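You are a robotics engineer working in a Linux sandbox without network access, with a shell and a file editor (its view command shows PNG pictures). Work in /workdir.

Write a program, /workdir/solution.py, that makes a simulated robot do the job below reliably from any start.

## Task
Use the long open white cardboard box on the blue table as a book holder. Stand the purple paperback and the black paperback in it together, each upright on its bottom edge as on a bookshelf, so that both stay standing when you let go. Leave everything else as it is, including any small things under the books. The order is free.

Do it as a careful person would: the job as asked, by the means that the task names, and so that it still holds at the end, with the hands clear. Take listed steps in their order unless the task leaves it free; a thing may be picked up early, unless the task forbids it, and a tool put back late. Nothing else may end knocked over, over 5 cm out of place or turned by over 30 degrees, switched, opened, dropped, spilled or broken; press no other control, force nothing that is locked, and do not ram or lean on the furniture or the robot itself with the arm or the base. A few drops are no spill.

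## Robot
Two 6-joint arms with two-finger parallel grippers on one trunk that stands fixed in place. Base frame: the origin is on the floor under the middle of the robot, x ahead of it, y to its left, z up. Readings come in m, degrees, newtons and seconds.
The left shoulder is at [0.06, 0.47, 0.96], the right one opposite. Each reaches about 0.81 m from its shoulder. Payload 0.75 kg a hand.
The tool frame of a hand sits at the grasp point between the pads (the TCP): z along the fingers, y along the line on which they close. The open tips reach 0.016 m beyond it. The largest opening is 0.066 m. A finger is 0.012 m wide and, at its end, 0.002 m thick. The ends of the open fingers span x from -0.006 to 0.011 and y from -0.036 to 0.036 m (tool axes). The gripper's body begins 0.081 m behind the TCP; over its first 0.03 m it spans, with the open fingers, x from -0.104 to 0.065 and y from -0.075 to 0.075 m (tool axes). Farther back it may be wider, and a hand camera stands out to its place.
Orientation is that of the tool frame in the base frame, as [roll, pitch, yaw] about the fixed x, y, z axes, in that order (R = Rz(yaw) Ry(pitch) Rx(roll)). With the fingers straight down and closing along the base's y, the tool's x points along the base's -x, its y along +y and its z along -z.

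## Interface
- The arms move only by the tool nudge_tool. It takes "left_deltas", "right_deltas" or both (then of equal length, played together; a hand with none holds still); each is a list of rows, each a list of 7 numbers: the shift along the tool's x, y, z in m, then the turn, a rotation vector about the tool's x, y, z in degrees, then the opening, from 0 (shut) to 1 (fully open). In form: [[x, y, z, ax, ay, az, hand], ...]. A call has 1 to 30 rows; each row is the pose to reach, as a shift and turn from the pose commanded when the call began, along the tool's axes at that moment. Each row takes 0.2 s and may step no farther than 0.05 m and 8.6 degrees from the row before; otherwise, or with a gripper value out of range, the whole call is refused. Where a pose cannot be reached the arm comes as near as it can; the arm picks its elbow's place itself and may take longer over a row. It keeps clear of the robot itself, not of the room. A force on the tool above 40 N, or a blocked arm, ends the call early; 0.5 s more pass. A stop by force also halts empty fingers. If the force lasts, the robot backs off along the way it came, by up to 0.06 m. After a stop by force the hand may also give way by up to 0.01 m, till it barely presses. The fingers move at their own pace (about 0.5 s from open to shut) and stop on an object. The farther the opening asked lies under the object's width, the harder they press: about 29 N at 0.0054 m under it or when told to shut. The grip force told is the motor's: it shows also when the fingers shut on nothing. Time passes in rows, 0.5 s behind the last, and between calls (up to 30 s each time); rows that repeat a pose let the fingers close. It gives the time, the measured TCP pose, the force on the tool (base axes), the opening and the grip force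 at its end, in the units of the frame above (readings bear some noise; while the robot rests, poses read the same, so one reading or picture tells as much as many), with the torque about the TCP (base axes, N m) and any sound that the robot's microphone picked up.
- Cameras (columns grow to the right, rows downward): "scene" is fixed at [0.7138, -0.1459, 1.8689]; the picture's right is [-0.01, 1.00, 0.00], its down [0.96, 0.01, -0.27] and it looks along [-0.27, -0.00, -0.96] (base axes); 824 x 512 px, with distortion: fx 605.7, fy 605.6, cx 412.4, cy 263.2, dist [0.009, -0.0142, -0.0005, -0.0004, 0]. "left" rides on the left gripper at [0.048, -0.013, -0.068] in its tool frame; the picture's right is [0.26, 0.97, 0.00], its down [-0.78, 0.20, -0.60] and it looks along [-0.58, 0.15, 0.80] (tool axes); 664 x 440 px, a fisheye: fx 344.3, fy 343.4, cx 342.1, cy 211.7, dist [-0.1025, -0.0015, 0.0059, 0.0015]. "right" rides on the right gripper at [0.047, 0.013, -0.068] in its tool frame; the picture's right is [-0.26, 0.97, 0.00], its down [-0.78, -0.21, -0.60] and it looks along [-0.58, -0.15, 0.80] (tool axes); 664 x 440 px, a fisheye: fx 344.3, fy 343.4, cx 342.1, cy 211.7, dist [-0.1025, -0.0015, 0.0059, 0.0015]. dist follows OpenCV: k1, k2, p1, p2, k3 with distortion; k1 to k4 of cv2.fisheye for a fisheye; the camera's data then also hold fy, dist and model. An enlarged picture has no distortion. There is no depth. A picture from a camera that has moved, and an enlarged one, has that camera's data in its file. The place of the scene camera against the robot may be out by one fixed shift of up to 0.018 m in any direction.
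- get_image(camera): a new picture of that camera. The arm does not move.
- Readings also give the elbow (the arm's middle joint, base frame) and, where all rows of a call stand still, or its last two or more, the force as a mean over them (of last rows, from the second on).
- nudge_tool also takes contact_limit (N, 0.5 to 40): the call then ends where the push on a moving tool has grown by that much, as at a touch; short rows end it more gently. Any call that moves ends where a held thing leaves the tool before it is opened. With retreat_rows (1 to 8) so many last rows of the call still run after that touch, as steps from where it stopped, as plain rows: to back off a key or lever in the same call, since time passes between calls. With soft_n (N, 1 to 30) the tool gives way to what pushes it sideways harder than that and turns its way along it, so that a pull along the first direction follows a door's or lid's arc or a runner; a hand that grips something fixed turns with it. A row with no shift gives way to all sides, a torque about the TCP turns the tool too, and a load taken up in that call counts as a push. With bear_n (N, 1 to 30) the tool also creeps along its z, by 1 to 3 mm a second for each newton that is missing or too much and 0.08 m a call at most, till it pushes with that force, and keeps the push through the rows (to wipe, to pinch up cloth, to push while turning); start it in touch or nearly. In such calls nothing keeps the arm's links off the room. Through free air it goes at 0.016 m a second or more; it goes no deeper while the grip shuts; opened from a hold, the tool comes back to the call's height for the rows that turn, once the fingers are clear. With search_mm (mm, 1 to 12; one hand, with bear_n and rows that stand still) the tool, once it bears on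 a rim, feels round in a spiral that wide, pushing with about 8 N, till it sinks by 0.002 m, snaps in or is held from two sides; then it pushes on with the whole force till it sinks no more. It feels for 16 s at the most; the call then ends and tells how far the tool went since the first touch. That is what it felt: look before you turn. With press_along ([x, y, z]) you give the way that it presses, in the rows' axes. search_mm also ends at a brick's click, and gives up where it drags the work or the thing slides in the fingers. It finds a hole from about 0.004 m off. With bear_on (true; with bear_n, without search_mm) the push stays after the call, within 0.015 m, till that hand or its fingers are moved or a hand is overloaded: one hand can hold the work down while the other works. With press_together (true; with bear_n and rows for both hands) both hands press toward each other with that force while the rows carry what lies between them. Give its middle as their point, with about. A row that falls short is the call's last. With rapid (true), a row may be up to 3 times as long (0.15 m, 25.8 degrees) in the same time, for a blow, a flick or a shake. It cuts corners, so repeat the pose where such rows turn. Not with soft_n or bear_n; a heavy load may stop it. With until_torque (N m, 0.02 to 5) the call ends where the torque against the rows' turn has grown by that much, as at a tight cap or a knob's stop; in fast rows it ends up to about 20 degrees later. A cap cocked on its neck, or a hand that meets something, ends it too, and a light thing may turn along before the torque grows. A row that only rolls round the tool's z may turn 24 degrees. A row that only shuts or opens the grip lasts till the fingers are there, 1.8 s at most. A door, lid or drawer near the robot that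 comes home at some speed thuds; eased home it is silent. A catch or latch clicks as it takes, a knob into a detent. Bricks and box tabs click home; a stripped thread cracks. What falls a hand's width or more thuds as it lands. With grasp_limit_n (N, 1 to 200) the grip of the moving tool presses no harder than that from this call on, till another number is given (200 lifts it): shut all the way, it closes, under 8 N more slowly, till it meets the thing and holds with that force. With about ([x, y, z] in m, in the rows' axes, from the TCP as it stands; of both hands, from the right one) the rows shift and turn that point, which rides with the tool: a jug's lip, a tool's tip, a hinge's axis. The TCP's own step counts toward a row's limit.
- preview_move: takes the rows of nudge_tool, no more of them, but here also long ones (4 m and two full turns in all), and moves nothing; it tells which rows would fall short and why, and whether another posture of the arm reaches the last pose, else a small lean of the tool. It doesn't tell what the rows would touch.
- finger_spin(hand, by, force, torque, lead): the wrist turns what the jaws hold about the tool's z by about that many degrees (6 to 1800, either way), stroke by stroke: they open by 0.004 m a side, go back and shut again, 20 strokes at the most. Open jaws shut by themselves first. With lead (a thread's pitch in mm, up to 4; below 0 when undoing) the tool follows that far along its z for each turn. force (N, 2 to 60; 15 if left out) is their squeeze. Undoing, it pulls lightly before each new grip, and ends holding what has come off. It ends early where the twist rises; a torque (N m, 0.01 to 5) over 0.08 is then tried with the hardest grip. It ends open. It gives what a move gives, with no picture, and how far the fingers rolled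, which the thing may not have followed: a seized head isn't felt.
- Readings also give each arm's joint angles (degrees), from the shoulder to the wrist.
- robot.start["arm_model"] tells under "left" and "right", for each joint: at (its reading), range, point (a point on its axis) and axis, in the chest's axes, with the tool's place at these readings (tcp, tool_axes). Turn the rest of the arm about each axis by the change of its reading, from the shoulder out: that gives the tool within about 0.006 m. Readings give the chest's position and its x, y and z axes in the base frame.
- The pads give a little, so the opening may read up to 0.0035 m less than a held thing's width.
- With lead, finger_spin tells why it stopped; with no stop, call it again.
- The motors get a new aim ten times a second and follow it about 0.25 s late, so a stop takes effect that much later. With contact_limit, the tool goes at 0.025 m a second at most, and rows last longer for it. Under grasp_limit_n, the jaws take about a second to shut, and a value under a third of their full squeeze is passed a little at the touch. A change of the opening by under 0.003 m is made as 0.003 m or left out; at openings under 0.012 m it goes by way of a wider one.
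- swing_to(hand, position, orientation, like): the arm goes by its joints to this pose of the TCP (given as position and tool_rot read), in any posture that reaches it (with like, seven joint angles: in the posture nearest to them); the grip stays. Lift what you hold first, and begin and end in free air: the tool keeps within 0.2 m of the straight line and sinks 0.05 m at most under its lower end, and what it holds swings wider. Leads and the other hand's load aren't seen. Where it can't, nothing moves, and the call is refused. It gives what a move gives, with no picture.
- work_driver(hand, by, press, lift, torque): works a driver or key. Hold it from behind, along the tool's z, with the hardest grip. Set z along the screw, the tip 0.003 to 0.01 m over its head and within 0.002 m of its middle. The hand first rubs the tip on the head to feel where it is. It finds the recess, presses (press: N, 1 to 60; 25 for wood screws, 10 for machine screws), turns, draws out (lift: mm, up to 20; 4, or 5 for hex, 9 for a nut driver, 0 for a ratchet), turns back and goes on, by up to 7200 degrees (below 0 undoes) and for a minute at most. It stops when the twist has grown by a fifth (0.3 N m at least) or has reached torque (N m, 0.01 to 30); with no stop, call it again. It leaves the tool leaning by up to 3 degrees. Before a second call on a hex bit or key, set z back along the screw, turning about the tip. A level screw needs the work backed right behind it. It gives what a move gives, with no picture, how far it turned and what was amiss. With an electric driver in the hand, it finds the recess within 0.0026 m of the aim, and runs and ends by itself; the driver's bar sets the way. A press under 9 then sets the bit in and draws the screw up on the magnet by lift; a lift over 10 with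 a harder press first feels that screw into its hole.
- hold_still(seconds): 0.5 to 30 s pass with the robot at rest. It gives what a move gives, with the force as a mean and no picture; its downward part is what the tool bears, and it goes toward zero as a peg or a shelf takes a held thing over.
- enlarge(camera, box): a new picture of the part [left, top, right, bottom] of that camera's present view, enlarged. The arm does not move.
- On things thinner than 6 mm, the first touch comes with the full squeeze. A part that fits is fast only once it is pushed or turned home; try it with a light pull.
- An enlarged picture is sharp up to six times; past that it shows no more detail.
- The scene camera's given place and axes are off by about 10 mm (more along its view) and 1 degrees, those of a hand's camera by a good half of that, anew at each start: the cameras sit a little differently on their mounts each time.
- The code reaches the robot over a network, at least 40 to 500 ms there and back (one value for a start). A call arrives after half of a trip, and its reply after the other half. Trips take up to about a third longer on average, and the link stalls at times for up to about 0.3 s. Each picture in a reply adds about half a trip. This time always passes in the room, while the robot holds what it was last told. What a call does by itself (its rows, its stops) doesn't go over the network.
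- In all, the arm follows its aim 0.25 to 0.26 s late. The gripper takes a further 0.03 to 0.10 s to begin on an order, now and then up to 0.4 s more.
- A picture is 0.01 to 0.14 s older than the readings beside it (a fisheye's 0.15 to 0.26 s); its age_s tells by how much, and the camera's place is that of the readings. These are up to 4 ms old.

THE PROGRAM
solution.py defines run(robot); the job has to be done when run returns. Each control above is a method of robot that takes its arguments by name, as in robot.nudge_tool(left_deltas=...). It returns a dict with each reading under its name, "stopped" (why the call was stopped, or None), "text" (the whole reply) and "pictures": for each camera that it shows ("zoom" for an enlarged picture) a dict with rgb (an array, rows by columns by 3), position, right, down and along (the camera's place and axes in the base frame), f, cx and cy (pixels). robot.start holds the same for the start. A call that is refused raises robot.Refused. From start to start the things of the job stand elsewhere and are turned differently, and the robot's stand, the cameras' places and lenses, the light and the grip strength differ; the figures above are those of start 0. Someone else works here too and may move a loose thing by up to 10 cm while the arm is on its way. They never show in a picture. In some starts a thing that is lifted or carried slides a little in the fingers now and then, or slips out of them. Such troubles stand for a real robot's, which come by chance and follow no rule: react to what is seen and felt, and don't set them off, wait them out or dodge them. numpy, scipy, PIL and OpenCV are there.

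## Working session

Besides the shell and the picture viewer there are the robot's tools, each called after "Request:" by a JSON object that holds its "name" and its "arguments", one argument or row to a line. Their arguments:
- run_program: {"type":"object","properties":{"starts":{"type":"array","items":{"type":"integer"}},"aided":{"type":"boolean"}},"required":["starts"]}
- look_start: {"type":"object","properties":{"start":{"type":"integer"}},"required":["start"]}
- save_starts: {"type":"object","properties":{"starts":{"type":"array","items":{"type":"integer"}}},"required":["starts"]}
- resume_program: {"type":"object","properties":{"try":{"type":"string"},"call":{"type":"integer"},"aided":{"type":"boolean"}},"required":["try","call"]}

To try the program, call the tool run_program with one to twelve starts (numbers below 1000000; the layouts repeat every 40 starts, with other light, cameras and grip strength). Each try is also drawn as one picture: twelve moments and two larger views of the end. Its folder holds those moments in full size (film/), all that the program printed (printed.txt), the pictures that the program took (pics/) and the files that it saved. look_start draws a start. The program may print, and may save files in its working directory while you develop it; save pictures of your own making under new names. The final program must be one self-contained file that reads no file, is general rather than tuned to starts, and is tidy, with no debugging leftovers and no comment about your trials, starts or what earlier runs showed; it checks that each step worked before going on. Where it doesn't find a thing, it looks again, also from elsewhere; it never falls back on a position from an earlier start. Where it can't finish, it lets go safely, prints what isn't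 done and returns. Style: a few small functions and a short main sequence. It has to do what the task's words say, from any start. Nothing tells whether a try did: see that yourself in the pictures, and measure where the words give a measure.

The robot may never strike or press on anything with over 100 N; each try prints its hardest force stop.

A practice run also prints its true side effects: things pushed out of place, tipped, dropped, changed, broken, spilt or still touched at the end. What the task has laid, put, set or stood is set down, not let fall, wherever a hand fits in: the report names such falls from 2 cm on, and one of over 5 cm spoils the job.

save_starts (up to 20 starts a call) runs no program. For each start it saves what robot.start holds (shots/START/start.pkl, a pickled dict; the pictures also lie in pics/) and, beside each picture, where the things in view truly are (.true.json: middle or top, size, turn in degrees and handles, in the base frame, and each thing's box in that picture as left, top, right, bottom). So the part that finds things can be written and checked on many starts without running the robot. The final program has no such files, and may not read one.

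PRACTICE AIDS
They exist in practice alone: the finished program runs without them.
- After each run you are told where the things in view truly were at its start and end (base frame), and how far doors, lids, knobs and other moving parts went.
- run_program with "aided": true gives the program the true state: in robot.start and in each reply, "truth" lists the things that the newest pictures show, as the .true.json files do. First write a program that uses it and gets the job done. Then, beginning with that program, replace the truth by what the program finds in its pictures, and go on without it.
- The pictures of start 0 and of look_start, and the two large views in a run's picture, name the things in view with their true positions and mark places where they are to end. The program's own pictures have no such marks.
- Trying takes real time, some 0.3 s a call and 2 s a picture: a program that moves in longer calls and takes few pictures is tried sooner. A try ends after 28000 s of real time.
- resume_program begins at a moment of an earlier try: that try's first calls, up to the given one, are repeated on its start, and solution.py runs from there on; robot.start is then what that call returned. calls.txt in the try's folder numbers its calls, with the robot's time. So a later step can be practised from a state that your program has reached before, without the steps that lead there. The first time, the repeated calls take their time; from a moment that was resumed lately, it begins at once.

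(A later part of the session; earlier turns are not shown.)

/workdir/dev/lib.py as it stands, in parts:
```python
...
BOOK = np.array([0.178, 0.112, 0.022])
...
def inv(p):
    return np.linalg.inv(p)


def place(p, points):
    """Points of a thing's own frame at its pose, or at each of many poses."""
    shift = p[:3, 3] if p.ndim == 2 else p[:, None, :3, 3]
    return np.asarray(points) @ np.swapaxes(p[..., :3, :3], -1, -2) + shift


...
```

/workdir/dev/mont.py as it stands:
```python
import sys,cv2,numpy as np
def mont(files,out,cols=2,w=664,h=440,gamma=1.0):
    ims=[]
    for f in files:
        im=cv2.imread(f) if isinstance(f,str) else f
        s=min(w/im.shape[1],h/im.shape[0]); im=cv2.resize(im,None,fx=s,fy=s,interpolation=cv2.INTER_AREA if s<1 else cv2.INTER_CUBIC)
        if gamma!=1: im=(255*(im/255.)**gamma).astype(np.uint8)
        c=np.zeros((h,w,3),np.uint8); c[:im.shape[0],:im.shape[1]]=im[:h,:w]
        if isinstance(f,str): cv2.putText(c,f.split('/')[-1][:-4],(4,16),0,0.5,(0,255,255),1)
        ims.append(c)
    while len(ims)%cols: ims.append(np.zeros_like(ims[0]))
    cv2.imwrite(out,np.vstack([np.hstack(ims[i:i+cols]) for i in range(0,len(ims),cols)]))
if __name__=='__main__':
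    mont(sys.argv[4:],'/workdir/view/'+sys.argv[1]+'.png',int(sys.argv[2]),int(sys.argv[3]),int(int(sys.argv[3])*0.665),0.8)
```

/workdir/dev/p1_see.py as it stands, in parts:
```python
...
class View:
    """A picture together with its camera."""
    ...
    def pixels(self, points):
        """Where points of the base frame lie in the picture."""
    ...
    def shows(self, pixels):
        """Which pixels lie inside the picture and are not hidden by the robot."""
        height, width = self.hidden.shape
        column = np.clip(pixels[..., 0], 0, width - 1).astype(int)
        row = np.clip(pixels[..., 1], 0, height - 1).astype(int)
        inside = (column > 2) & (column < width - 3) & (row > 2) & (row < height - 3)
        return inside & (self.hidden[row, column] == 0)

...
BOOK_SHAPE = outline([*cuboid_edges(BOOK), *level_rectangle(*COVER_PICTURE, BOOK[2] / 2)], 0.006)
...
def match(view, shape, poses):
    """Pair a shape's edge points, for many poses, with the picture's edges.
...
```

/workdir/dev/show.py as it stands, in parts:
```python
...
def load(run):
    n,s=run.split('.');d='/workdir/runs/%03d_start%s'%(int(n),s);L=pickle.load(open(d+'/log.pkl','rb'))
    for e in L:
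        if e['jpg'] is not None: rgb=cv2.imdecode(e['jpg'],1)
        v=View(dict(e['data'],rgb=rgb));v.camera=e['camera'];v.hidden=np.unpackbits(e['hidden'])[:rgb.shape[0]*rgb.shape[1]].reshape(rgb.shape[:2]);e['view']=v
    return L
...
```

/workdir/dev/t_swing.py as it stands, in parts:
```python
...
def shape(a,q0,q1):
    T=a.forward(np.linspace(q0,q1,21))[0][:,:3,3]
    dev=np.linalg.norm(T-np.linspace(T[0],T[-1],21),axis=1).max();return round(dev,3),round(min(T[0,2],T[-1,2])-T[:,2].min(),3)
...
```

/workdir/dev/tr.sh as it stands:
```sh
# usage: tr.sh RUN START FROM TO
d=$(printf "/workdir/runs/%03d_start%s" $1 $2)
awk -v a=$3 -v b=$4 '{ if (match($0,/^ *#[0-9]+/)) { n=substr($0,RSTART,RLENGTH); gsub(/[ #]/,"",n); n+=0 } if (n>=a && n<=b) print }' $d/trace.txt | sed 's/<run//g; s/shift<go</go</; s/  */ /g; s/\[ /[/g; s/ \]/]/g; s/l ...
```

```bash
cd /workdir/dev; sh tr.sh 18 35 105 215 200
```

```text
 #105 t151 l swing<travel<travel<grasp p[0.405 0.647 1.081] q[-16 -9 102 -24 67 -20] F[1 2 8] w0.0660 
 #106 t152 l swing<travel<travel<grasp p[0.52 0.645 1.072] q[-11 -2 106 -49 33 -20] F[1 0 7] w0.0660 
 #107 t154 l swing<travel<travel<grasp p[0.595 0.526 1.024] q[-6 6 111 -69 -1 -25] F[1 -2 2] w0.0660 
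 #108 t156 l swing<travel<travel<grasp p[0.539 0.37 0.929] q[-2 14 115 -99 -35 -20] F[3 1 5] w0.0660 
#109 left pap[0.553 -0.08 0.812] y-44 t0 f0.723 tis[0.519 -0.074 0.756] y-132 t0 f0.720 pap[0.55 0.207 0.799] y88 t90 f0.788
 fit see_close<grasp 0.92 n256 at [0.502 0.196 0.791] h-10.9 lean [-0.1 2.6] step [-45. -10. -15.] [2.6 -0. -6.7]
 #110 t159 l swing<travel<travel<grasp p[0.494 0.326 0.915] q[-2 19 119 -92 -55 -43] F[3 -1 6] w0.0660 
 #111 t160 l swing<travel<travel<grasp p[0.44 0.332 0.919] q[-9 24 128 -85 -78 -63] F[5 -1 5] w0.0660 
 #112 t162 l go<grasp<take p[0.435 0.331 0.858] q[-9 36 127 -83 -80 -72] F[-10 -1 7] w0.0660 
 #113 t163 l go<grasp<take p[0.439 0.332 0.859] q[-9 36 126 -82 -80 -73] F[-9 -2 4] w0.0660 
#114 left pap[0.553 -0.08 0.812] y-44 t0 f0.723 tis[0.519 -0.074 0.756] y-132 t0 f0.720 pap[0.55 0.207 0.799] y88 t90 f0.788
 fit see_close<grasp 0.88 n256 at [0.511 0.179 0.807] h-10.1 lean [1.5 -0.4] step [12. -14. 16.] [-2.9 -1.6 0.9]
 #115 t165 l go<grasp<take p[0.442 0.284 0.82] q[0 45 124 -71 -82 -81] F[-10 2 10] w0.0660 
 #116 t166 l go<grasp<take p[0.44 0.281 0.816] q[0 46 124 -70 -82 -82] F[-9 1 10] w0.0660 
#117 left pap[0.553 -0.08 0.812] y-44 t0 f0.723 tis[0.519 -0.074 0.756] y-132 t0 f0.720 pap[0.55 0.207 0.799] y88 t90 f0.788
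 fit see_close<grasp 0.91 n256 at [0.512 0.18 0.809] h-10.0 lean [1.9 -0.2] step [1. 1. 2.] [0.2 -0.4 0.1]
 #118 t168 l go<grasp<take p[0.445 0.227 0.812] q[10 48 121 -61 -81 -81] F[-10 4 11] w0.0660 
 #119 t169 l go<grasp<take p[0.45 0.226 0.811] q[10 48 120 -61 -80 -80] F[-10 3 6] w0.0660 
 #120 t170 l go<grasp<take p[0.449 0.226 0.811] q[10 48 120 -61 -80 -80] F[-5 1 5] w0.0660 
#121 left pap[0.553 -0.08 0.812] y-44 t0 f0.723 tis[0.519 -0.074 0.756] y-132 t0 f0.720 pap[0.55 0.207 0.799] y88 t90 f0.788
 fit see_close<grasp 0.95 n256 at [0.517 0.186 0.809] h-10.2 lean [2.4 -0.2] step [3. 7. -0.] [-0. -0.5 -0.2]
 #122 t171 l go<grasp<take p[0.45 0.229 0.812] q[9 48 120 -62 -80 -81] F[-9 1 7] w0.0660 
 #123 t172 l go<grasp<take p[0.453 0.232 0.814] q[9 48 119 -63 -80 -81] F[-10 1 7] w0.0660 
 #124 t174 l set_fingers<grasp<take<fetch p[0.453 0.233 0.814] q[9 48 119 -63 -80 -80] F[-10 1 5] w0.0216 
 #125 t176 l go<take<fetch p[0.453 0.235 0.97] q[8 18 125 -70 -71 -57] F[14 -3 -13] w0.0216 
 #126 t177 l swing<travel<travel<hand_over p[0.487 0.142 0.988] q[24 22 115 -52 -56 -60] F[-14 7 1] w0.0216 
 #127 t178 l swing<travel<travel<hand_over p[0.477 0.036 1.015] q[39 24 105 -32 -42 -65] F[-13 12 -1] w0.0216 
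 #128 t179 l go<hand_over<fetch p[0.481 0.035 1.022] q[39 24 104 -32 -41 -65] F[-9 10 -4] w0.0216 
 #129 t180 l go<hand_over<fetch p[0.48 0.033 1.023] q[40 24 104 -32 -41 -65] F[-7 5 -7] w0.0216 
 #130 t181 l go<hand_over<fetch p[0.48 0.032 1.025] q[40 24 103 -32 -41 -65] F[-3 4 -9] w0.0216 
 #131 t182 r swing<travel<travel<grasp p[0.427 -0.641 1.159] q[-12 -10 91 -29 70 -7] F[-11 2 -7] w0.0660 
 #132 t184 r swing<travel<travel<grasp p[0.559 -0.607 1.264] q[-3 -2 84 -59 39 7] F[-15 0 -8] w0.0660 
 #133 t185 r swing<travel<travel<grasp p[0.638 -0.443 1.324] q[5 5 77 -89 8 22] F[-14 -1 0] w0.0660 
 #134 t187 r swing<travel<travel<grasp p[0.632 -0.256 1.271] q[14 12 70 -118 -23 36] F[-18 -2 -7] w0.0660 
 #135 t188 r swing<travel<travel<grasp p[0.572 -0.164 1.144] q[23 20 62 -148 -54 50] F[-20 -9 -12] w0.0660 
#136 right pap[0.553 -0.08 0.812] y-44 t0 f0.723 tis[0.519 -0.074 0.756] y-132 t0 f0.720 pap[0.585 0.018 1.018] y14 t86 f1.000
 fit see_close<grasp 0.81 n256 at [0.594 0.011 0.986] h4.3 lean [-0.7 -8.2] step [44. 11. -44.] [-8.3 0.4 4.4]
 #137 t191 r swing<travel<travel<grasp p[0.552 -0.131 1.122] q[22 22 67 -125 -56 24] F[3 2 6] w0.0660 
 #138 t193 r swing<travel<travel<grasp p[0.545 -0.115 1.125] q[20 25 72 -102 -58 -1] F[3 3 6] w0.0660 
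 #139 t194 r go<grasp<hand_over p[0.544 -0.116 1.07] q[20 27 79 -96 -57 -12] F[5 0 5] w0.0660 
#140 right pap[0.553 -0.08 0.812] y-44 t0 f0.723 tis[0.519 -0.074 0.756] y-132 t0 f0.720 pap[0.586 0.018 1.02] y16 t86 f1.002
 fit see_close<grasp 0.87 n256 at [0.584 0.002 0.988] h8.3 lean [-3.3 -8.9] step [-11. -9. 1.] [-0.8 2. 4.3]
 #141 t196 r go<grasp<hand_over p[0.53 -0.098 1.017] q[22 31 82 -93 -58 -18] F[4 2 5] w0.0660 
#142 right pap[0.553 -0.08 0.812] y-44 t0 f0.723 tis[0.519 -0.074 0.756] y-132 t0 f0.720 pap[0.585 0.018 1.021] y17 t86 f1.003
 fit see_close<grasp 0.75 n256 at [0.584 0.008 0.982] h8.5 lean [-2.4 -7.5] step [1. 7. -5.] [1.4 -0.9 -0.]
 #143 t198 r go<grasp<hand_over p[0.517 -0.039 0.99] q[28 37 78 -88 -54 -21] F[-16 -10 2] w0.0660 
 #144 t200 r go<grasp<hand_over p[0.525 -0.035 0.997] q[29 38 76 -88 -53 -20] F[-17 -10 1] w0.0660 
 #145 t200 r go<grasp<hand_over p[0.525 -0.035 0.997] q[29 38 76 -88 -53 -20] F[1 0 2] w0.0660 
#146 right pap[0.553 -0.08 0.812] y-44 t0 f0.723 tis[0.519 -0.074 0.756] y-132 t0 f0.720 pap[0.585 0.018 1.021] y17 t86 f1.004
 fit see_close<grasp 0.80 n256 at [0.594 0.005 0.975] h9.1 lean [-2.4 -6.8] step [10. -3. -7.] [0.7 -0. 0.6]
 #147 t202 r go<grasp<hand_over p[0.531 -0.04 0.988] q[28 39 75 -88 -54 -20] F[-19 -8 1] w0.0660 
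 #148 t203 r go<grasp<hand_over p[0.533 -0.041 0.988] q[27 40 74 -88 -55 -20] F[-18 -9 2] w0.0660 
 #149 t205 r set_fingers<grasp<hand_over<fetch p[0.534 -0.04 0.989] q[27 40 74 -89 -55 -20] F[-17 -8 1] w0.0000 
Trouble: the right hand does not hold the book.
TROUBLE #149 the right hand does not hold the book
#150 scene pap[0.553 -0.08 0.812] y-44 t0 f0.723 tis[0.519 -0.074 0.756] y-132 t0 f0.720 pap[0.585 0.018 1.022] y18 t86 f1.005
 #151 t206 l set_fingers<draw_back<_d p[0.48 0.031 1.033] q[40 24 103 -32 -41 -65] F[4 -2 -6] w0.0216 
 #152 t207 r set_fingers<draw_back<_d p[0.534 -0.04 0.99] q[27 40 74 -89 -55 -20] F[-11 -6 2] w0.0000 
 #153 t210 r set_fingers<let_go<draw_back<_d p[0.535 -0.04 0.99] q[27 40 74 -88 -55 -20] F[-2 -1 2] w0.0532 
 #154 t212 r go<let_go<draw_back p[0.53 -0.115 0.99] q[20 34 85 -90 -62 -24] F[19 7 -5] w0.0532 
 #155 t213 r set_fingers<let_go<draw_back<_d p[0.529 -0.115 0.991] q[20 34 85 -90 -62 -24] F[17 7 -5] w0.0660 
 #156 t215 r go<draw_back<_d p[0.529 -0.116 1.075] q[20 27 78 -96 -63 -8] F[-2 0 -9] w0.0660 
 #157 t216 l go<draw_back<_d p[0.48 0.031 1.063] q[40 20 101 -36 -36 -59] F[-1 1 -13] w0.0216 
 #158 t218 r swing<travel<travel<park p[0.654 -0.248 1.138] q[12 21 82 -77 -31 -11] F[20 4 0] w0.0660 
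 #159 t219 r swing<travel<travel<park p[0.671 -0.438 1.176] q[4 11 86 -56 2 -16] F[17 4 -4] w0.0660 
 #160 t220 r swing<travel<travel<park p[0.583 -0.583 1.155] q[-4 2 90 -39 35 -16] F[18 -2 5] w0.0660 
 #161 t222 r swing<travel<travel<park p[0.443 -0.617 1.117] q[-12 -8 94 -20 68 -18] F[11 -2 3] w0.0660 
 #162 t223 r swing<travel<travel<park p[0.305 -0.562 1.114] q[-20 -17 98 0 100 -20] F[11 -4 8] w0.0660 
 #163 t225 l swing<travel<travel<park p[0.534 0.242 1.026] q[9 17 114 -61 -59 -53] F[18 -5 -10] w0.0216 
 #164 t226 l swing<travel<travel<park p[0.453 0.414 1.014] q[-22 11 127 -84 -84 -47] F[16 4 -11] w0.0216 
#165 scene pap[0.553 -0.08 0.812] y-44 t0 f0.723 tis[0.519 -0.074 0.756] y-132 t0 f0.720 pap[0.553 0.403 1.01] y31 t86 f0.991
#166 scene pap[0.553 -0.08 0.812] y-44 t0 f0.723 tis[0.519 -0.074 0.756] y-132 t0 f0.720 pap[0.552 0.403 1.01] y31 t86 f0.991
 fit fit_upright<check_standing 0.80 n145 at [0.552 -0.083 0.814] h45.7 lean [1. 1.2] step [-2. 1. -1.] [1. 0.2 0.]
SURVEY box [0.515 -0.077 0.72] 48 {'black': (array([0.547, 0.203, 0.806]), -4)} {'purple': array([0.02 , -0.032, 0.092])}
PLAN black left 60 right 75 [-0.015 0.018 1.] 1.24
 #167 t230 l swing<travel<travel<hand_over p[0.524 0.246 1.02] q[9 18 116 -59 -63 -56] F[-16 4 1] w0.0216 
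 #168 t232 l swing<travel<travel<hand_over p[0.477 0.037 1.015] q[39 24 105 -32 -42 -65] F[-14 12 0] w0.0216 
 #169 t232 l go<hand_over<fetch p[0.479 0.035 1.021] q[39 24 104 -32 -41 -65] F[-10 8 -3] w0.0216 
 #170 t233 l go<hand_over<fetch p[0.48 0.034 1.024] q[40 24 104 -32 -41 -65] F[-6 6 -5] w0.0216 
 #171 t234 l go<hand_over<fetch p[0.48 0.033 1.026] q[40 24 103 -32 -42 -65] F[-2 2 -8] w0.0216 
 #172 t236 r swing<travel<travel<grasp p[0.428 -0.642 1.158] q[-12 -10 91 -29 71 -7] F[-13 2 -9] w0.0660 
 #173 t237 r swing<travel<travel<grasp p[0.559 -0.608 1.263] q[-3 -2 84 -59 39 8] F[-15 0 -8] w0.0660 
 #174 t238 r swing<travel<travel<grasp p[0.639 -0.444 1.323] q[5 5 77 -88 8 20] F[-16 0 -2] w0.0660 
 #175 t240 r swing<travel<travel<grasp p[0.633 -0.257 1.271] q[14 13 69 -119 -23 36] F[-17 -3 -8] w0.0660 
 #176 t241 r swing<travel<travel<grasp p[0.572 -0.164 1.145] q[23 20 62 -148 -54 49] F[-14 -6 -7] w0.0660 
#177 right pap[0.553 -0.08 0.812] y-44 t0 f0.723 tis[0.519 -0.074 0.756] y-132 t0 f0.720 pap[0.585 0.019 1.019] y15 t86 f1.001
 fit see_close<grasp 0.81 n256 at [0.593 0.013 0.987] h4.3 lean [-1. -7.9] step [43. 13. -43.] [-8. 0.7 4.3]
 #178 t245 r swing<travel<travel<grasp p[0.551 -0.131 1.123] q[22 22 68 -125 -56 24] F[3 2 6] w0.0660 
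 #179 t246 r swing<travel<travel<grasp p[0.544 -0.113 1.126] q[20 24 72 -102 -58 -1] F[3 2 6] w0.0660 
 #180 t247 r go<grasp<hand_over p[0.54 -0.113 1.07] q[20 27 80 -95 -58 -12] F[4 1 6] w0.0660 
 #181 t248 r go<grasp<hand_over p[0.542 -0.114 1.068] q[20 27 80 -94 -57 -13] F[2 2 5] w0.0660 
#182 right pap[0.553 -0.08 0.812] y-44 t0 f0.723 tis[0.519 -0.074 0.756] y-132 t0 f0.720 pap[0.585 0.019 1.021] y17 t86 f1.003
 fit see_close<grasp 0.88 n256 at [0.589 -0.01 0.995] h9.1 lean [-3.4 -9.7] step [-5. -24. 4.] [-2. 1.6 5.2]
 #183 t250 r go<grasp<hand_over p[0.538 -0.111 1.022] q[20 31 80 -96 -60 -15] F[-18 -6 -1] w0.0660 
 #184 t251 r go<grasp<hand_over p[0.536 -0.11 1.024] q[20 31 80 -96 -61 -15] F[-17 -6 -2] w0.0660 
#185 right pap[0.553 -0.08 0.812] y-44 t0 f0.723 tis[0.519 -0.074 0.756] y-132 t0 f0.720 pap[0.585 0.019 1.022] y18 t86 f1.004
 fit see_close<grasp 0.78 n256 at [0.582 0.009 0.989] h7.5 lean [-3.1 -9.2] step [-4. 20. -3.] [0.7 -0.1 -1.7]
 #186 t253 r go<grasp<hand_over p[0.518 -0.034 1.007] q[29 35 77 -92 -52 -17] F[-16 -9 1] w0.0660 
 #187 t254 r go<grasp<hand_over p[0.519 -0.033 1.005] q[29 35 77 -91 -51 -17] F[-15 -10 0] w0.0660 
#188 right pap[0.553 -0.08 0.812] y-44 t0 f0.723 tis[0.519 -0.074 0.756] y-132 t0 f0.720 pap[0.585 0.019 1.023] y18 t86 f1.005
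 fit see_close<grasp 0.78 n256 at [0.584 0.01 0.979] h7.8 lean [-2. -8.1] step [3. 3. -9.] [1. -1.1 0.2]
 #189 t256 r go<grasp<hand_over p[0.523 -0.031 0.995] q[29 37 77 -88 -51 -21] F[-11 -4 2] w0.0660 
 #190 t256 r go<grasp<hand_over p[0.524 -0.032 0.997] q[29 37 77 -88 -51 -21] F[2 3 5] w0.0660 
 #191 t257 r go<grasp<hand_over p[0.522 -0.034 0.994] q[29 37 78 -88 -52 -21] F[6 4 4] w0.0660 
 #192 t260 r set_fingers<grasp<hand_over<fetch p[0.522 -0.035 0.995] q[29 37 78 -87 -52 -21] F[-2 -2 3] w0.0216 
 #193 t263 l set_fingers<let_go<hand_over<fetch p[0.48 0.032 1.033] q[40 24 103 -32 -42 -66] F[1 0 -6] w0.0530 
 #194 t265 l go<let_go<hand_over p[0.441 0.097 1.034] q[35 14 120 -33 -50 -67] F[13 -12 -6] w0.0526 
 #195 t266 l set_fingers<let_go<hand_over<fetch p[0.44 0.097 1.034] q[35 14 120 -34 -50 -67] F[11 -10 -8] w0.0660 
 #196 t267 l swing<travel<travel<park p[0.538 0.22 1.008] q[24 10 117 -26 -20 -59] F[-2 0 -11] w0.0660 
 #197 t269 l swing<travel<travel<park p[0.56 0.366 1.017] q[13 3 112 -20 10 -48] F[0 1 -10] w0.0660 
 #198 t270 l swing<travel<travel<park p[0.51 0.484 1.032] q[2 -4 107 -14 41 -39] F[1 0 -10] w0.0660 
 #199 t271 l swing<travel<travel<park p[0.415 0.55 1.061] q[-9 -10 103 -7 70 -30] F[1 -1 -10] w0.0660 
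 #200 t273 l swing<travel<travel<park p[0.303 0.56 1.108] q[-20 -17 98 0 100 -21] F[1 -1 -10] w0.0660 
 #201 t275 r swing<travel<travel<park p[0.642 -0.14 1.002] q[24 33 84 -54 -25 1] F[20 9 -8] w0.0220 
 #202 t277 r swing<travel<travel<park p[0.679 -0.264 1.048] q[18 25 87 -17 -8 27] F[21 8 -6] w0.0216 
 #203 t278 r swing<travel<travel<park p[0.682 -0.364 1.141] q[10 16 86 15 -5 62] F[0 3 -12] w0.0216 
 #204 t279 r swing<travel<travel<park p[0.662 -0.469 1.248] q[2 9 84 41 -9 99] F[1 2 -8] w0.0218 
 #205 t281 r swing<travel<travel<park p[0.628 -0.568 1.288] q[-8 4 84 67 -7 133] F[5 2 -4] w0.0207 
REFUSED after #205 it found no way there; nothing moved [-16. 4. 0. 93. 83. 26. 148.]
 #206 t282 r swing<travel<travel<park p[0.622 -0.595 1.25] q[-16 3 87 85 9 140] F[1 -1 2] w0.0207 
 #207 t283 r swing<travel<travel<park p[0.624 -0.558 1.199] q[-18 5 91 92 26 141] F[2 0 4] w0.0207 
 #208 t285 r swing<travel<travel<park p[0.612 -0.501 1.137] q[-17 9 97 94 43 134] F[3 0 4] w0.0207 
 #209 t286 r swing<travel<travel<park p[0.577 -0.45 1.083] q[-17 12 103 93 60 131] F[2 0 4] w0.0207 
 #210 t287 r swing<travel<travel<park p[0.52 -0.422 1.044] q[-19 15 109 89 77 132] F[3 1 3] w0.0207 
 #211 t288 r swing<travel<travel<park p[0.454 -0.415 1.027] q[-22 17 115 85 94 137] F[4 1 2] w0.0207 
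#212 scene pap[0.553 -0.08 0.812] y-44 t0 f0.723 tis[0.519 -0.074 0.756] y-132 t0 f0.720 pap[0.382 -0.411 1.046] y-38 t93 f1.030
#213 scene pap[0.553 -0.08 0.812] y-44 t0 f0.723 tis[0.519 -0.074 0.756] y-132 t0 f0.720 pap[0.382 -0.411 1.046] y-38 t93 f1.029
 fit fit_upright<check_standing 0.79 n145 at [0.552 -0.083 0.814] h45.7 lean [1. 1.3] step [-2. 1. -1.] [0.9 0.2 0.]
SURVEY box [0.515 -0.077 0.72] 48 {'black': (array([0.547, 0.203, 0.806]), -4)} {'purple': array([0.02 , -0.032, 0.092])}
PLAN black right 75 right 75 [-0.015 0.018 1.] 0.5
 #214 t292 l swing<travel<travel<stand p[0.406 0.472 1.071] q[-6 -4 93 11 90 -44] F[-15 -1 -7] w0.0660 
 #215 t293 l swing<travel<travel<stand p[0.474 0.338 1.023] q[8 10 87 22 78 -69] F[-17 3 -5] w0.0660 
```

```bash
cd /workdir/dev; python3 show.py 3 600 18.35:136,140,142,146,179,182,185,188 
```

```text
(no output)
```

View /workdir/view/a.png

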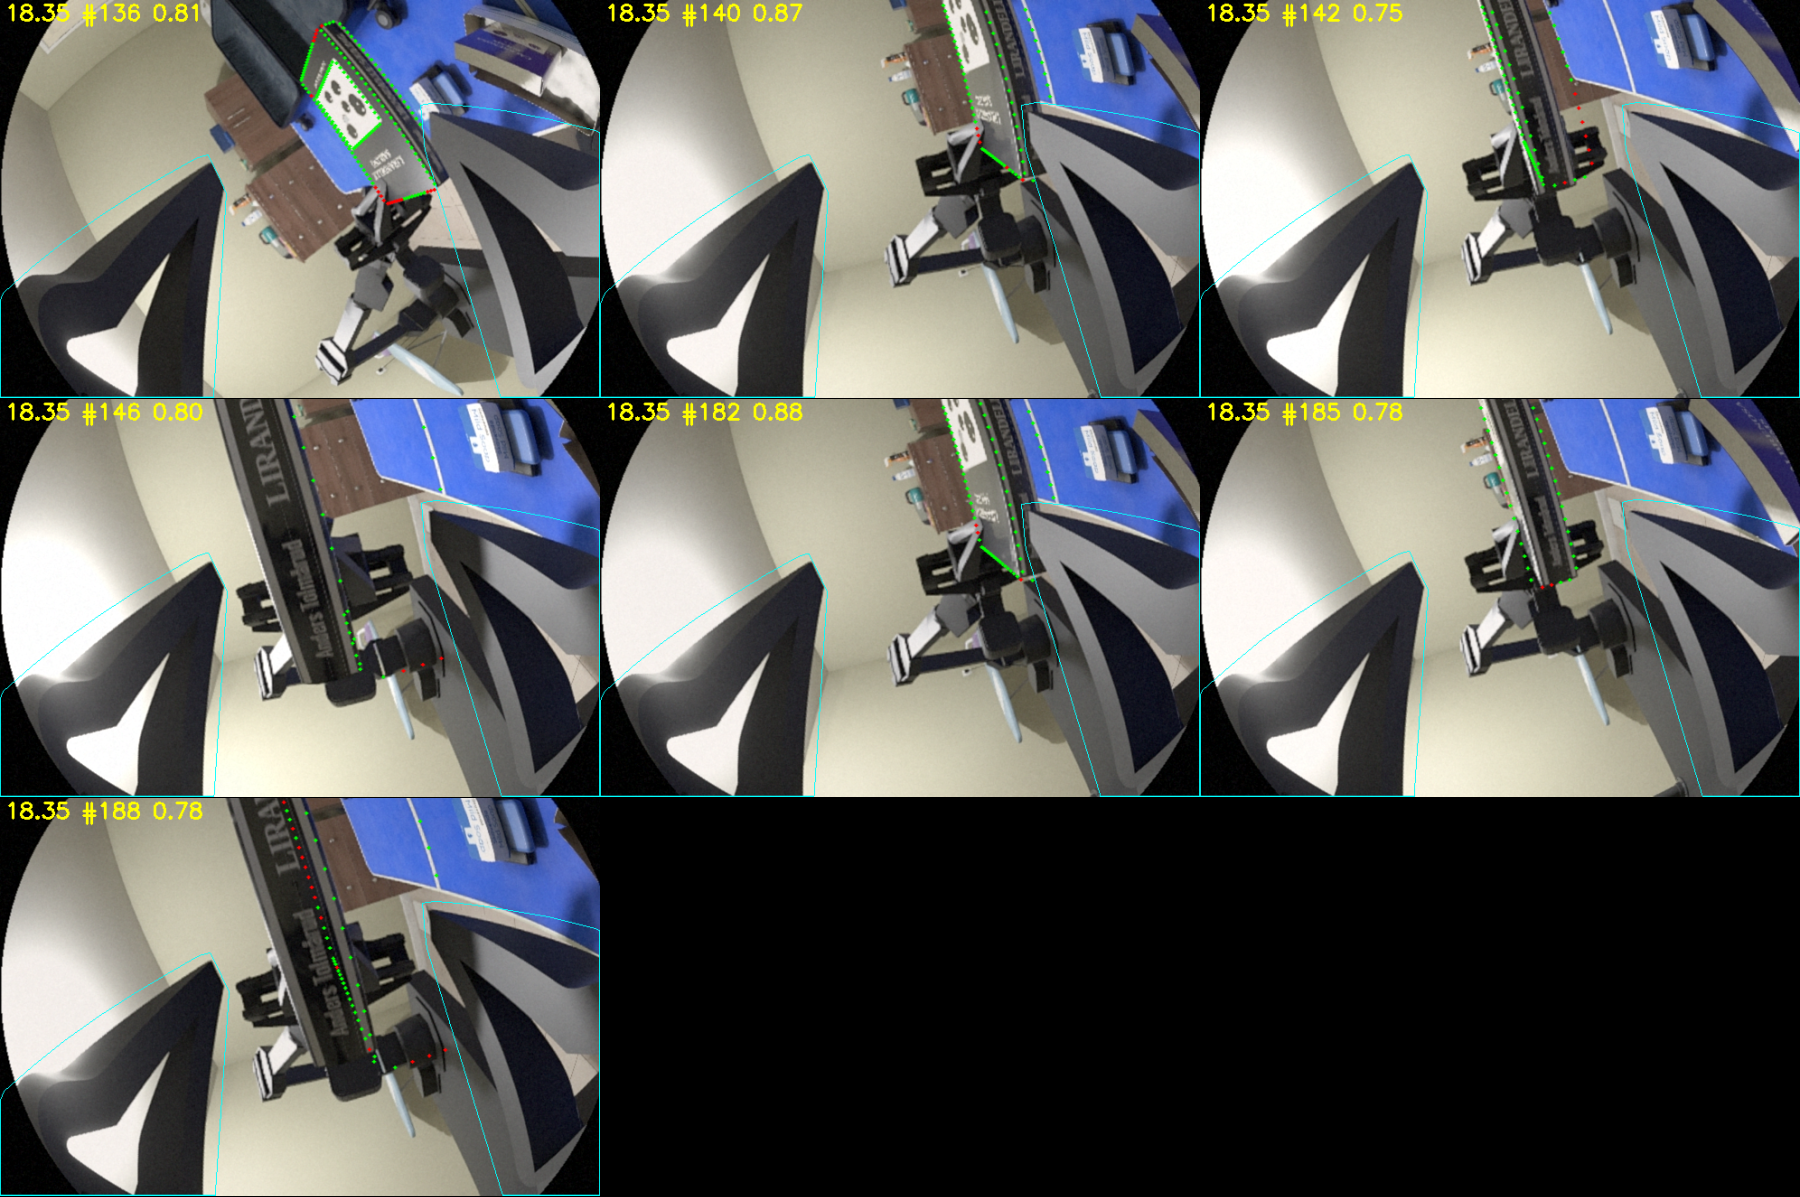

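```bash
cd /workdir/dev; ls /workdir/runs | sed 's/_start.*//' | uniq -c; cat > t_cl.py <<'EOF'
import glob,pickle,re
from show import *
out=[]
for d in sorted(glob.glob('/workdir/runs/01[3-8]_start*')):
    n,s=re.match(r'.*/(\d+)_start(\d+)',d).groups()
    try: L=pickle.load(open(d+'/log.pkl','rb'))
    except Exception as e: continue
    for e in L:
        if e['who'].startswith('see_close') and e['jpg'] is not None:
            e=dict(e);e['run']='%d.%s'%(int(n),s)
            e['jpg']=cv2.imencode('.jpg',cv2.imdecode(e['jpg'],1),[1,98,cv2.IMWRITE_JPEG_SAMPLING_FACTOR,cv2.IMWRITE_JPEG_SAMPLING_FACTOR_444])[1];del e['shape']
            out.append(e)
print(len(out),collections.Counter(e['run'].split('.')[0] for e in out),collections.Counter(round(float(np.sqrt(np.asarray(e['spread']).flat[0])),4) for e in out))
pickle.dump(out,open('/workdir/dev/close.pkl','wb'))
EOF
python3 t_cl.py; ls -la close.pkl; df -h /workdir | tail -1
```

```text
      1 003
      1 004
      1 005
      1 006
      1 007
      1 008
      2 009
      8 010
      1 011
     12 012
      5 013
      8 014
      1 015
      1 016
      8 017
     12 018
377 Counter({'18': 143, '17': 102, '14': 76, '13': 56}) Counter({0.025: 102, 0.013: 92, 0.005: 92, 0.004: 91})
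-rw-r--r-- 1 agent agent 70700296 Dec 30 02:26 close.pkl
/dev/vda        252G  5.4G   76G   7% /
```

```bash
cd /workdir/dev; cat > cl.py <<'EOF'
import pickle
from show import *
E=pickle.load(open('/workdir/dev/close.pkl','rb'))
def vw(e):
    rgb=cv2.imdecode(e['jpg'],1);v=View(dict(e['data'],rgb=rgb));v.camera=e['camera'];v.hidden=np.unpackbits(e['hidden'])[:rgb.shape[0]*rgb.shape[1]].reshape(rgb.shape[:2]);return v
def sp(e): return round(float(np.sqrt(e['spread'][0,0])),4)
SEQ=[]
for e in E:
    if sp(e)==0.025: SEQ.append([])
    SEQ[-1].append(e)
def tip(p,cam):
    # the corner region near the camera
    return place(p,np.array([-0.07,0.035*np.sign(place(inv(p),cam[:3,3])[1]),0]))
EOF
cat > t_cl2.py <<'EOF'
from cl import *
import sys
print(len(SEQ))
rows=[]
for s in SEQ:
    if len(s)<4: continue
    side='R' if place(inv(s[3]['pose']),s[3]['camera'][:3,3])[1]<0 else 'L'
    cols=[]
    for e in s:
        v=vw(e);y=-0.5 if side=='R' else 0.5
        pts=np.array([BOOK*(x,y,z) for x in np.linspace(-.47,.47,30) for z in (-.33,0,.33)])
        px=v.pixels(place(e['pose'],pts));ok=v.shows(px)
        c=v.rgb[px[ok,1].round().astype(int),px[ok,0].round().astype(int)]
        cols.append(np.median(c,0).astype(int))
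    st=[(place(inv(a['pose']),tip(b['pose'],b['camera']))-place(inv(a['pose']),tip(a['pose'],b['camera'])))*1000 for a,b in zip(s,s[1:])]
    print(s[0]['run'],s[0]['data']['call'],side,'H' if s[0]['pose'][2,3]>0.9 else 'T',*cols,'|',*[x.round().astype(int) for x in st],' '.join('%.2f'%e['share'] for e in s))
EOF
python3 t_cl2.py | sed 's/  */ /g; s/\[ /[/g'
```

```text
102
13.12 15 R T [100 99 103] [56 44 67] [50 40 63] [42 33 52] | [-8 22 2] [4 4 4] [2 -4 2] 0.89 0.86 0.86 0.92
13.12 34 L H [243 234 210] [234 227 204] [224 216 194] [215 208 185] | [-3 9 0] [-1 9 -1] [8 2 1] 0.91 0.74 0.80 0.69
13.12 109 L T [172 165 156] [181 174 168] [167 161 155] [94 91 102] | [17 11 -6] [-11 2 -1] [-5 2 -2] 0.93 0.88 0.87 0.94
13.13 15 L T [227 211 204] [212 198 194] [213 199 197] [105 99 116] | [7 1 -4] [-4 -1 0] [-2 4 0] 0.92 0.88 0.92 0.95
13.13 76 R T [75 62 84] [54 39 62] [51 37 57] [46 32 54] | [6 -5 -18] [-5 2 0] [-7 -2 3] 0.87 0.81 0.91 0.88
13.16 15 R T [69 61 72] [41 29 56] [36 27 48] [42 31 57] | [17 -27 -14] [-4 -2 1] [-5 4 0] 0.85 0.88 0.88 0.94
13.16 76 L T [175 167 164] [222 214 213] [198 193 192] [95 95 112] | [15 7 -3] [-5 0 0] [-2 2 -1] 0.92 0.89 0.91 0.94
13.16 96 R H [30 28 36] [44 40 42] [41 38 30] [35 32 27] | [32 -21 -6] [7 1 10] [-10 2 2] 0.81 0.79 0.90 0.87
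13.17 15 R T [58 48 64] [35 24 53] [32 20 47] [23 14 31] | [3 -14 -12] [6 -3 -1] [-4 0 0] 0.89 0.86 0.90 0.84
13.17 72 L T [241 230 220] [222 211 207] [217 207 200] [137 134 143] | [11 -7 4] [-1 -1 1] [0 5 0] 0.91 0.90 0.91 0.94
13.17 93 R H [53 46 43] [38 34 41] [62 55 45] [13 11 11] | [12 -4 -6] [0 -1 4] [-9 7 -7] 0.80 0.77 0.87 0.94
13.3 15 L T [167 157 144] [171 162 151] [171 160 152] [146 137 131] | [-2 -1 -9] [3 7 2] [-2 1 0] 0.94 0.92 0.91 0.95
13.3 37 R H [45 42 37] [22 20 29] [30 28 22] [13 12 13] | [14 -3 -20] [-11 3 2] [-5 -13 -2] 0.81 0.78 0.87 0.95
13.3 112 R T [47 42 59] [39 29 48] [43 34 56] [36 28 46] | [-1 -8 -17] [2 -2 0] [-5 1 2] 0.91 0.84 0.87 0.93
14.16 15 R T [67 62 73] [38 28 55] [37 27 49] [46 35 59] | [17 -26 -15] [-4 -2 1] [-5 1 0] 0.85 0.89 0.88 0.93
14.16 104 L T [206 198 194] [195 187 188] [188 181 179] [136 132 143] | [13 7 -4] [-4 2 0] [-3 -1 -1] 0.92 0.89 0.90 0.94
14.16 126 R H [86 81 81] [22 19 19] [67 60 51] [32 29 24] | [39 -13 -5] [3 2 11] [-1 1 3] 0.77 0.80 0.86 0.84
14.23 14 L T [177 166 157] [179 168 162] [179 169 165] [86 83 93] | [-3 -9 -4] [4 -1 2] [1 5 0] 0.92 0.89 0.91 0.95
14.23 36 R H [73 68 63] [35 32 32] [64 60 50] [33 31 22] | [5 4 0] [2 1 4] [-1 2 3] 0.82 0.81 0.86 0.90
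14.23 121 R T [77 74 76] [37 28 50] [29 20 46] [22 15 30] | [-1 6 -8] [-3 1 2] [-5 -2 2] 0.89 0.82 0.91 0.90
14.24 14 L T [182 176 174] [187 182 180] [177 172 174] [151 147 146] | [1 -10 1] [3 5 4] [1 2 0] 0.93 0.88 0.92 0.94
14.25 15 L T [205 203 193] [220 217 209] [218 214 202] [91 91 103] | [-1 -13 1] [3 -1 5] [3 4 0] 0.91 0.91 0.92 0.94
14.26 15 R T [72 65 75] [39 28 50] [43 31 53] [41 31 45] | [-1 1 -3] [1 -5 1] [-2 -1 -2] 0.87 0.88 0.91 0.94
14.26 77 L T [206 195 191] [188 178 177] [192 181 179] [118 112 117] | [12 15 -9] [-1 3 1] [-4 1 -1] 0.91 0.89 0.89 0.93
14.26 100 R H [78 72 63] [44 39 35] [77 72 58] [41 38 31] | [-8 6 -6] [3 1 2] [-1 -1 1] 0.81 0.82 0.89 0.90
14.27 14 R T [57 52 63] [39 29 46] [43 33 54] [36 27 46] | [5 0 -10] [-1 -1 2] [-2 -1 1] 0.91 0.86 0.91 0.93
14.27 35 L H [166 159 134] [241 237 215] [226 222 202] [226 220 201] | [15 -5 -7] [-4 -2 4] [-2 1 2] 0.90 0.79 0.91 0.94
14.27 129 L T [192 186 174] [194 188 181] [174 169 163] [127 124 125] | [5 -4 2] [0 -1 0] [-1 7 1] 0.93 0.87 0.87 0.94
14.28 15 R T [90 89 99] [37 30 48] [27 19 47] [21 15 33] | [-7 20 4] [2 2 6] [2 -2 2] 0.90 0.85 0.87 0.87
14.28 87 L T [210 217 224] [228 234 244] [190 196 203] [127 132 152] | [7 -14 10] [1 2 3] [3 4 -1] 0.92 0.92 0.92 0.95
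14.3 15 L T [167 157 145] [170 159 150] [173 162 153] [101 96 100] | [-2 1 -9] [1 0 1] [-2 4 0] 0.94 0.91 0.92 0.95
14.3 40 R H [44 42 39] [27 27 34] [44 41 32] [29 27 21] | [12 -16 -14] [-4 4 -1] [-9 0 -4] 0.80 0.80 0.87 0.93
17.23 14 L T [176 166 158] [178 167 162] [181 171 166] [132 124 122] | [-1 -9 -3] [4 4 2] [0 0 -1] 0.92 0.89 0.91 0.94
17.23 34 R H [52 50 47] [27 25 22] [44 38 31] [27 25 20] | [12 15 -7] [-2 -6 7] [-3 -1 2] 0.81 0.78 0.86 0.91
17.23 111 R T [73 68 73] [32 25 44] [26 20 40] [20 14 30] | [-4 6 -8] [-5 1 2] [-3 -2 2] 0.88 0.78 0.91 0.85
17.24 16 L T [188 183 179] [200 195 194] [190 185 185] [139 134 137] | [-3 -9 -2] [3 4 4] [-1 1 0] 0.94 0.88 0.92 0.91
17.24 81 R T [67 64 72] [35 25 46] [38 30 47] [34 27 46] | [-1 3 -13] [1 1 1] [-1 -4 0] 0.85 0.79 0.89 0.91
17.24 100 L H [172 166 153] [226 218 204] [247 239 222] [239 231 215] | [-1 -9 -1] [-1 0 5] [1 2 0] 0.91 0.84 0.92 0.91
17.24 275 R T [108 110 119] [113 111 112] [116 114 110] [103 102 97] | [-5 -19 2] [-7 -6 -7] [1 5 -5] 0.65 0.82 0.90 0.92
17.25 18 L T [201 198 187] [212 209 201] [201 198 187] [87 87 99] | [-1 -13 2] [3 -2 5] [4 4 0] 0.92 0.91 0.91 0.94
17.25 45 R H [63 59 51] [44 42 36] [70 67 56] [48 45 37] | [-4 8 -2] [0 7 6] [0 0 5] 0.81 0.82 0.82 0.90
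17.25 126 R T [65 62 71] [47 36 57] [44 35 56] [37 28 46] | [-3 13 6] [5 -1 1] [1 -5 -3] 0.92 0.83 0.89 0.88
17.29 15 L T [225 212 202] [237 223 216] [232 220 212] [201 191 184] | [-1 -7 1] [8 -1 1] [0 5 0] 0.93 0.91 0.90 0.94
17.29 35 R H [71 63 56] [56 52 40] [78 72 62] [85 78 67] | [0 13 -1] [-5 2 6] [-11 -1 3] 0.83 0.81 0.86 0.89
17.29 111 R T [87 82 89] [51 38 58] [46 36 58] [41 32 49] | [-6 15 4] [4 1 2] [-3 -4 0] 0.88 0.87 0.89 0.91
17.3 16 L T [160 149 138] [170 159 149] [159 150 143] [173 161 154] | [-3 -1 -9] [2 7 2] [-1 1 0] 0.94 0.92 0.91 0.91
17.3 39 R H [48 46 42] [25 24 30] [26 25 17] [19 18 19] | [15 -4 -21] [1 6 7] [4 1 -6] 0.79 0.79 0.86 0.89
17.3 123 R T [54 49 64] [30 24 47] [40 33 51] [30 24 42] | [4 -6 -18] [-1 -3 1] [-5 0 1] 0.89 0.83 0.92 0.93
17.30 15 R T [96 86 86] [48 35 55] [45 33 51] [42 32 47] | [-1 8 -2] [0 -1 2] [-1 -1 0] 0.91 0.86 0.92 0.94
17.30 40 L H [171 159 142] [255 254 236] [245 234 214] [254 243 222] | [8 -8 4] [-2 1 3] [-1 1 1] 0.90 0.82 0.89 0.93
17.30 114 L T [198 188 179] [182 173 167] [198 188 183] [175 168 165] | [7 -7 1] [-4 0 1] [-2 0 2] 0.92 0.91 0.91 0.92
17.31 16 L T [240 230 224] [227 219 217] [231 222 218] [116 114 133] | [6 -3 -1] [-4 -4 1] [-2 3 1] 0.92 0.83 0.90 0.93
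17.31 83 R T [100 100 103] [35 27 52] [34 24 54] [26 19 44] | [3 7 -6] [-1 1 2] [1 -1 2] 0.90 0.84 0.91 0.87
17.32 15 R T [51 44 59] [41 29 50] [37 27 46] [33 25 42] | [-3 -4 -7] [4 -1 -1] [-1 -2 1] 0.86 0.82 0.94 0.89
17.32 37 L H [228 221 202] [245 238 220] [244 235 216] [120 114 103] | [-5 -16 2] [2 0 4] [-2 3 3] 0.88 0.85 0.92 0.92
17.32 122 L T [201 195 189] [200 195 192] [205 197 192] [110 108 111] | [1 -13 2] [-3 -3 3] [2 4 1] 0.91 0.90 0.92 0.94
18.104 17 R T [78 71 78] [37 27 45] [42 31 46] [34 26 42] | [-2 3 -12] [1 -3 1] [-1 1 0] 0.84 0.82 0.85 0.92
18.104 37 L H [161 158 143] [215 217 201] [218 219 202] [209 209 193] | [0 -6 -2] [-1 0 4] [1 5 1] 0.89 0.84 0.92 0.88
18.104 129 L T [177 176 171] [179 179 177] [169 171 168] [110 111 115] | [9 -7 2] [-3 0 2] [0 4 0] 0.93 0.86 0.92 0.94
18.200 18 L T [252 247 243] [237 233 231] [244 239 238] [206 199 206] | [10 -6 5] [0 4 1] [1 1 -1] 0.90 0.89 0.90 0.92
18.200 97 R T [71 62 84] [40 30 53] [34 22 51] [25 17 36] | [5 -8 -12] [1 -3 1] [-3 -3 -2] 0.90 0.80 0.90 0.88
18.281 17 L T [200 192 194] [204 196 200] [188 181 185] [165 161 166] | [-2 -13 4] [2 -2 2] [4 4 1] 0.93 0.91 0.92 0.95
18.281 86 R T [63 57 68] [41 29 58] [38 28 54] [39 29 48] | [7 -2 -6] [0 4 -2] [-2 -2 4] 0.87 0.87 0.91 0.92
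18.281 105 L H [220 211 197] [252 243 234] [235 227 217] [238 228 218] | [-2 -9 -2] [-2 -3 8] [0 2 1] 0.89 0.82 0.90 0.95
18.33 15 R T [77 78 93] [44 36 63] [39 33 56] [40 34 58] | [2 12 -2] [-2 2 3] [-2 -3 2] 0.91 0.89 0.87 0.94
18.33 38 L H [178 177 171] [239 242 245] [239 244 247] [244 248 251] | [0 3 -6] [12 5 1] [-4 3 -1] 0.91 0.78 0.86 0.94
18.33 124 L T [188 191 208] [200 203 215] [196 199 211] [140 143 164] | [0 5 -9] [2 1 0] [-4 3 0] 0.92 0.88 0.90 0.94
18.34 15 R T [72 73 83] [37 29 55] [41 33 60] [36 30 50] | [9 2 -4] [-3 -2 2] [-3 -1 0] 0.88 0.91 0.88 0.93
18.34 81 L T [168 169 179] [181 183 195] [173 176 189] [150 152 163] | [-3 -13 -1] [2 -1 3] [1 5 0] 0.92 0.89 0.91 0.95
18.34 105 R H [49 47 49] [28 26 30] [56 56 50] [65 64 60] | [9 -6 -1] [3 7 3] [-4 2 0] 0.80 0.85 0.88 0.93
18.342 14 R T [112 102 108] [64 49 74] [60 47 73] [53 42 64] | [4 8 -2] [-1 1 2] [-1 -1 1] 0.90 0.89 0.88 0.93
18.342 91 L T [228 217 205] [232 221 215] [237 227 215] [114 108 124] | [0 5 -9] [-2 -2 0] [-2 3 0] 0.91 0.90 0.90 0.93
18.35 17 R T [99 97 104] [37 28 52] [37 24 57] [22 14 37] | [-10 28 5] [4 8 10] [7 -2 5] 0.86 0.86 0.92 0.90
18.35 109 L T [219 214 213] [228 222 223] [207 202 204] [108 107 134] | [11 -15 13] [1 1 2] [4 7 -1] 0.92 0.88 0.91 0.95
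18.35 136 R H [62 61 61] [24 24 27] [56 54 47] [73 82 73] | [-8 -14 4] [1 7 -7] [10 -4 -7] 0.81 0.87 0.75 0.80
18.35 177 R H [63 61 58] [26 27 33] [49 45 44] [64 63 59] | [-2 -30 8] [-5 22 -3] [3 3 -11] 0.81 0.88 0.78 0.78
18.36 18 R T [84 79 87] [53 44 71] [55 43 67] [41 33 52] | [17 -9 0] [-5 -2 -1] [-4 1 1] 0.89 0.87 0.83 0.93
18.36 85 L T [195 196 195] [184 184 188] [185 186 188] [114 115 126] | [13 5 -5] [-2 0 -1] [-2 2 1] 0.93 0.84 0.90 0.89
18.36 107 R H [73 67 63] [50 48 51] [30 29 23] [20 17 14] | [14 -3 -5] [5 3 2] [-6 -6 0] 0.76 0.75 0.82 0.85
18.37 17 L T [166 169 174] [172 176 183] [166 170 179] [85 91 114] | [8 0 -6] [-3 1 2] [-1 3 0] 0.93 0.89 0.92 0.94
18.37 42 R H [66 72 67] [37 41 41] [27 30 26] [23 26 25] | [-8 18 -6] [2 3 10] [-7 -6 -1] 0.81 0.83 0.91 0.94
18.37 122 R T [78 83 94] [37 32 59] [35 33 58] [33 30 51] | [-2 9 -3] [2 -1 2] [-1 -2 0] 0.89 0.86 0.87 0.88
18.38 17 L T [253 252 250] [254 251 251] [237 231 231] [145 144 154] | [-1 2 -6] [5 2 1] [-5 5 -1] 0.92 0.91 0.88 0.95
18.38 41 R H [71 69 65] [35 35 38] [64 62 52] [28 26 27] | [7 6 -15] [8 2 6] [-11 -8 0] 0.82 0.78 0.88 0.95
18.38 130 R T [72 66 88] [40 31 55] [40 33 53] [35 29 49] | [8 -8 -11] [-2 -3 -1] [-3 0 0] 0.90 0.84 0.89 0.91
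18.39 15 R T [65 57 60] [42 28 48] [41 29 46] [40 29 42] | [12 -13 2] [-3 -3 -1] [-2 -2 -3] 0.87 0.87 0.88 0.94
18.39 41 L H [139 126 104] [221 201 170] [208 190 161] [121 107 87] | [-4 -18 3] [4 2 4] [2 5 1] 0.88 0.79 0.92 0.94
18.39 131 L T [183 167 152] [186 170 155] [181 166 153] [143 131 125] | [5 -6 -1] [1 1 2] [1 5 -1] 0.92 0.89 0.91 0.95
18.457 17 L T [206 202 200] [221 215 216] [253 248 253] [181 176 180] | [7 -7 3] [0 0 2] [1 2 -1] 0.91 0.88 0.90 0.93
18.457 40 R H [60 54 50] [37 33 33] [38 36 28] [17 16 12] | [9 -5 -4] [-1 0 2] [-10 4 -3] 0.78 0.81 0.87 0.94
18.457 125 R T [50 43 61] [44 32 63] [32 23 51] [27 19 39] | [5 -12 -12] [1 -5 0] [-4 -2 0] 0.91 0.88 0.91 0.91
```

```bash
cd /workdir/dev; cat >> cl.py <<'EOF'
def sideof(s): return ('R' if place(inv(s[-1]['pose']),s[-1]['camera'][:3,3])[1]<0 else 'L')+('H' if s[0]['pose'][2,3]>0.9 else 'T')
def draw(e,poses,label='',gamma=0.6):
    v=vw(e);im=(255*(v.rgb[...,::-1]/255.)**gamma).astype(np.uint8).copy()
    for p,col in poses:
        off,dist,sl,seen=match(v,BOOK_SHAPE,p[None]);px=v.pixels(place(p,BOOK_SHAPE[0]))
        for q in px[seen[0]>0]: cv2.circle(im,tuple(np.int32(q*16)),26,col,-1,cv2.LINE_AA,4)
    im=im[:330,200:560].copy()
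    cv2.putText(im,'%s #%d %s'%(e['run'],e['data']['call'],label),(5,18),0,0.55,(0,255,255),2)
    return im
EOF
cat > t_cl3.py <<'EOF'
from cl import *
ims=[]
for s in SEQ:
    if len(s)==4 and sideof(s)=='RH' and s[0]['run'] in('13.3','14.16','17.29','18.37','18.38','18.457'):
        ims+=[draw(e,[(e['pose'],(0,255,0))],'%.2f'%e['share']) for e in s[1:]]
mont(ims,'/workdir/view/a.png',6,330,302)
EOF
python3 t_cl3.py
```

```text
(no output)
```

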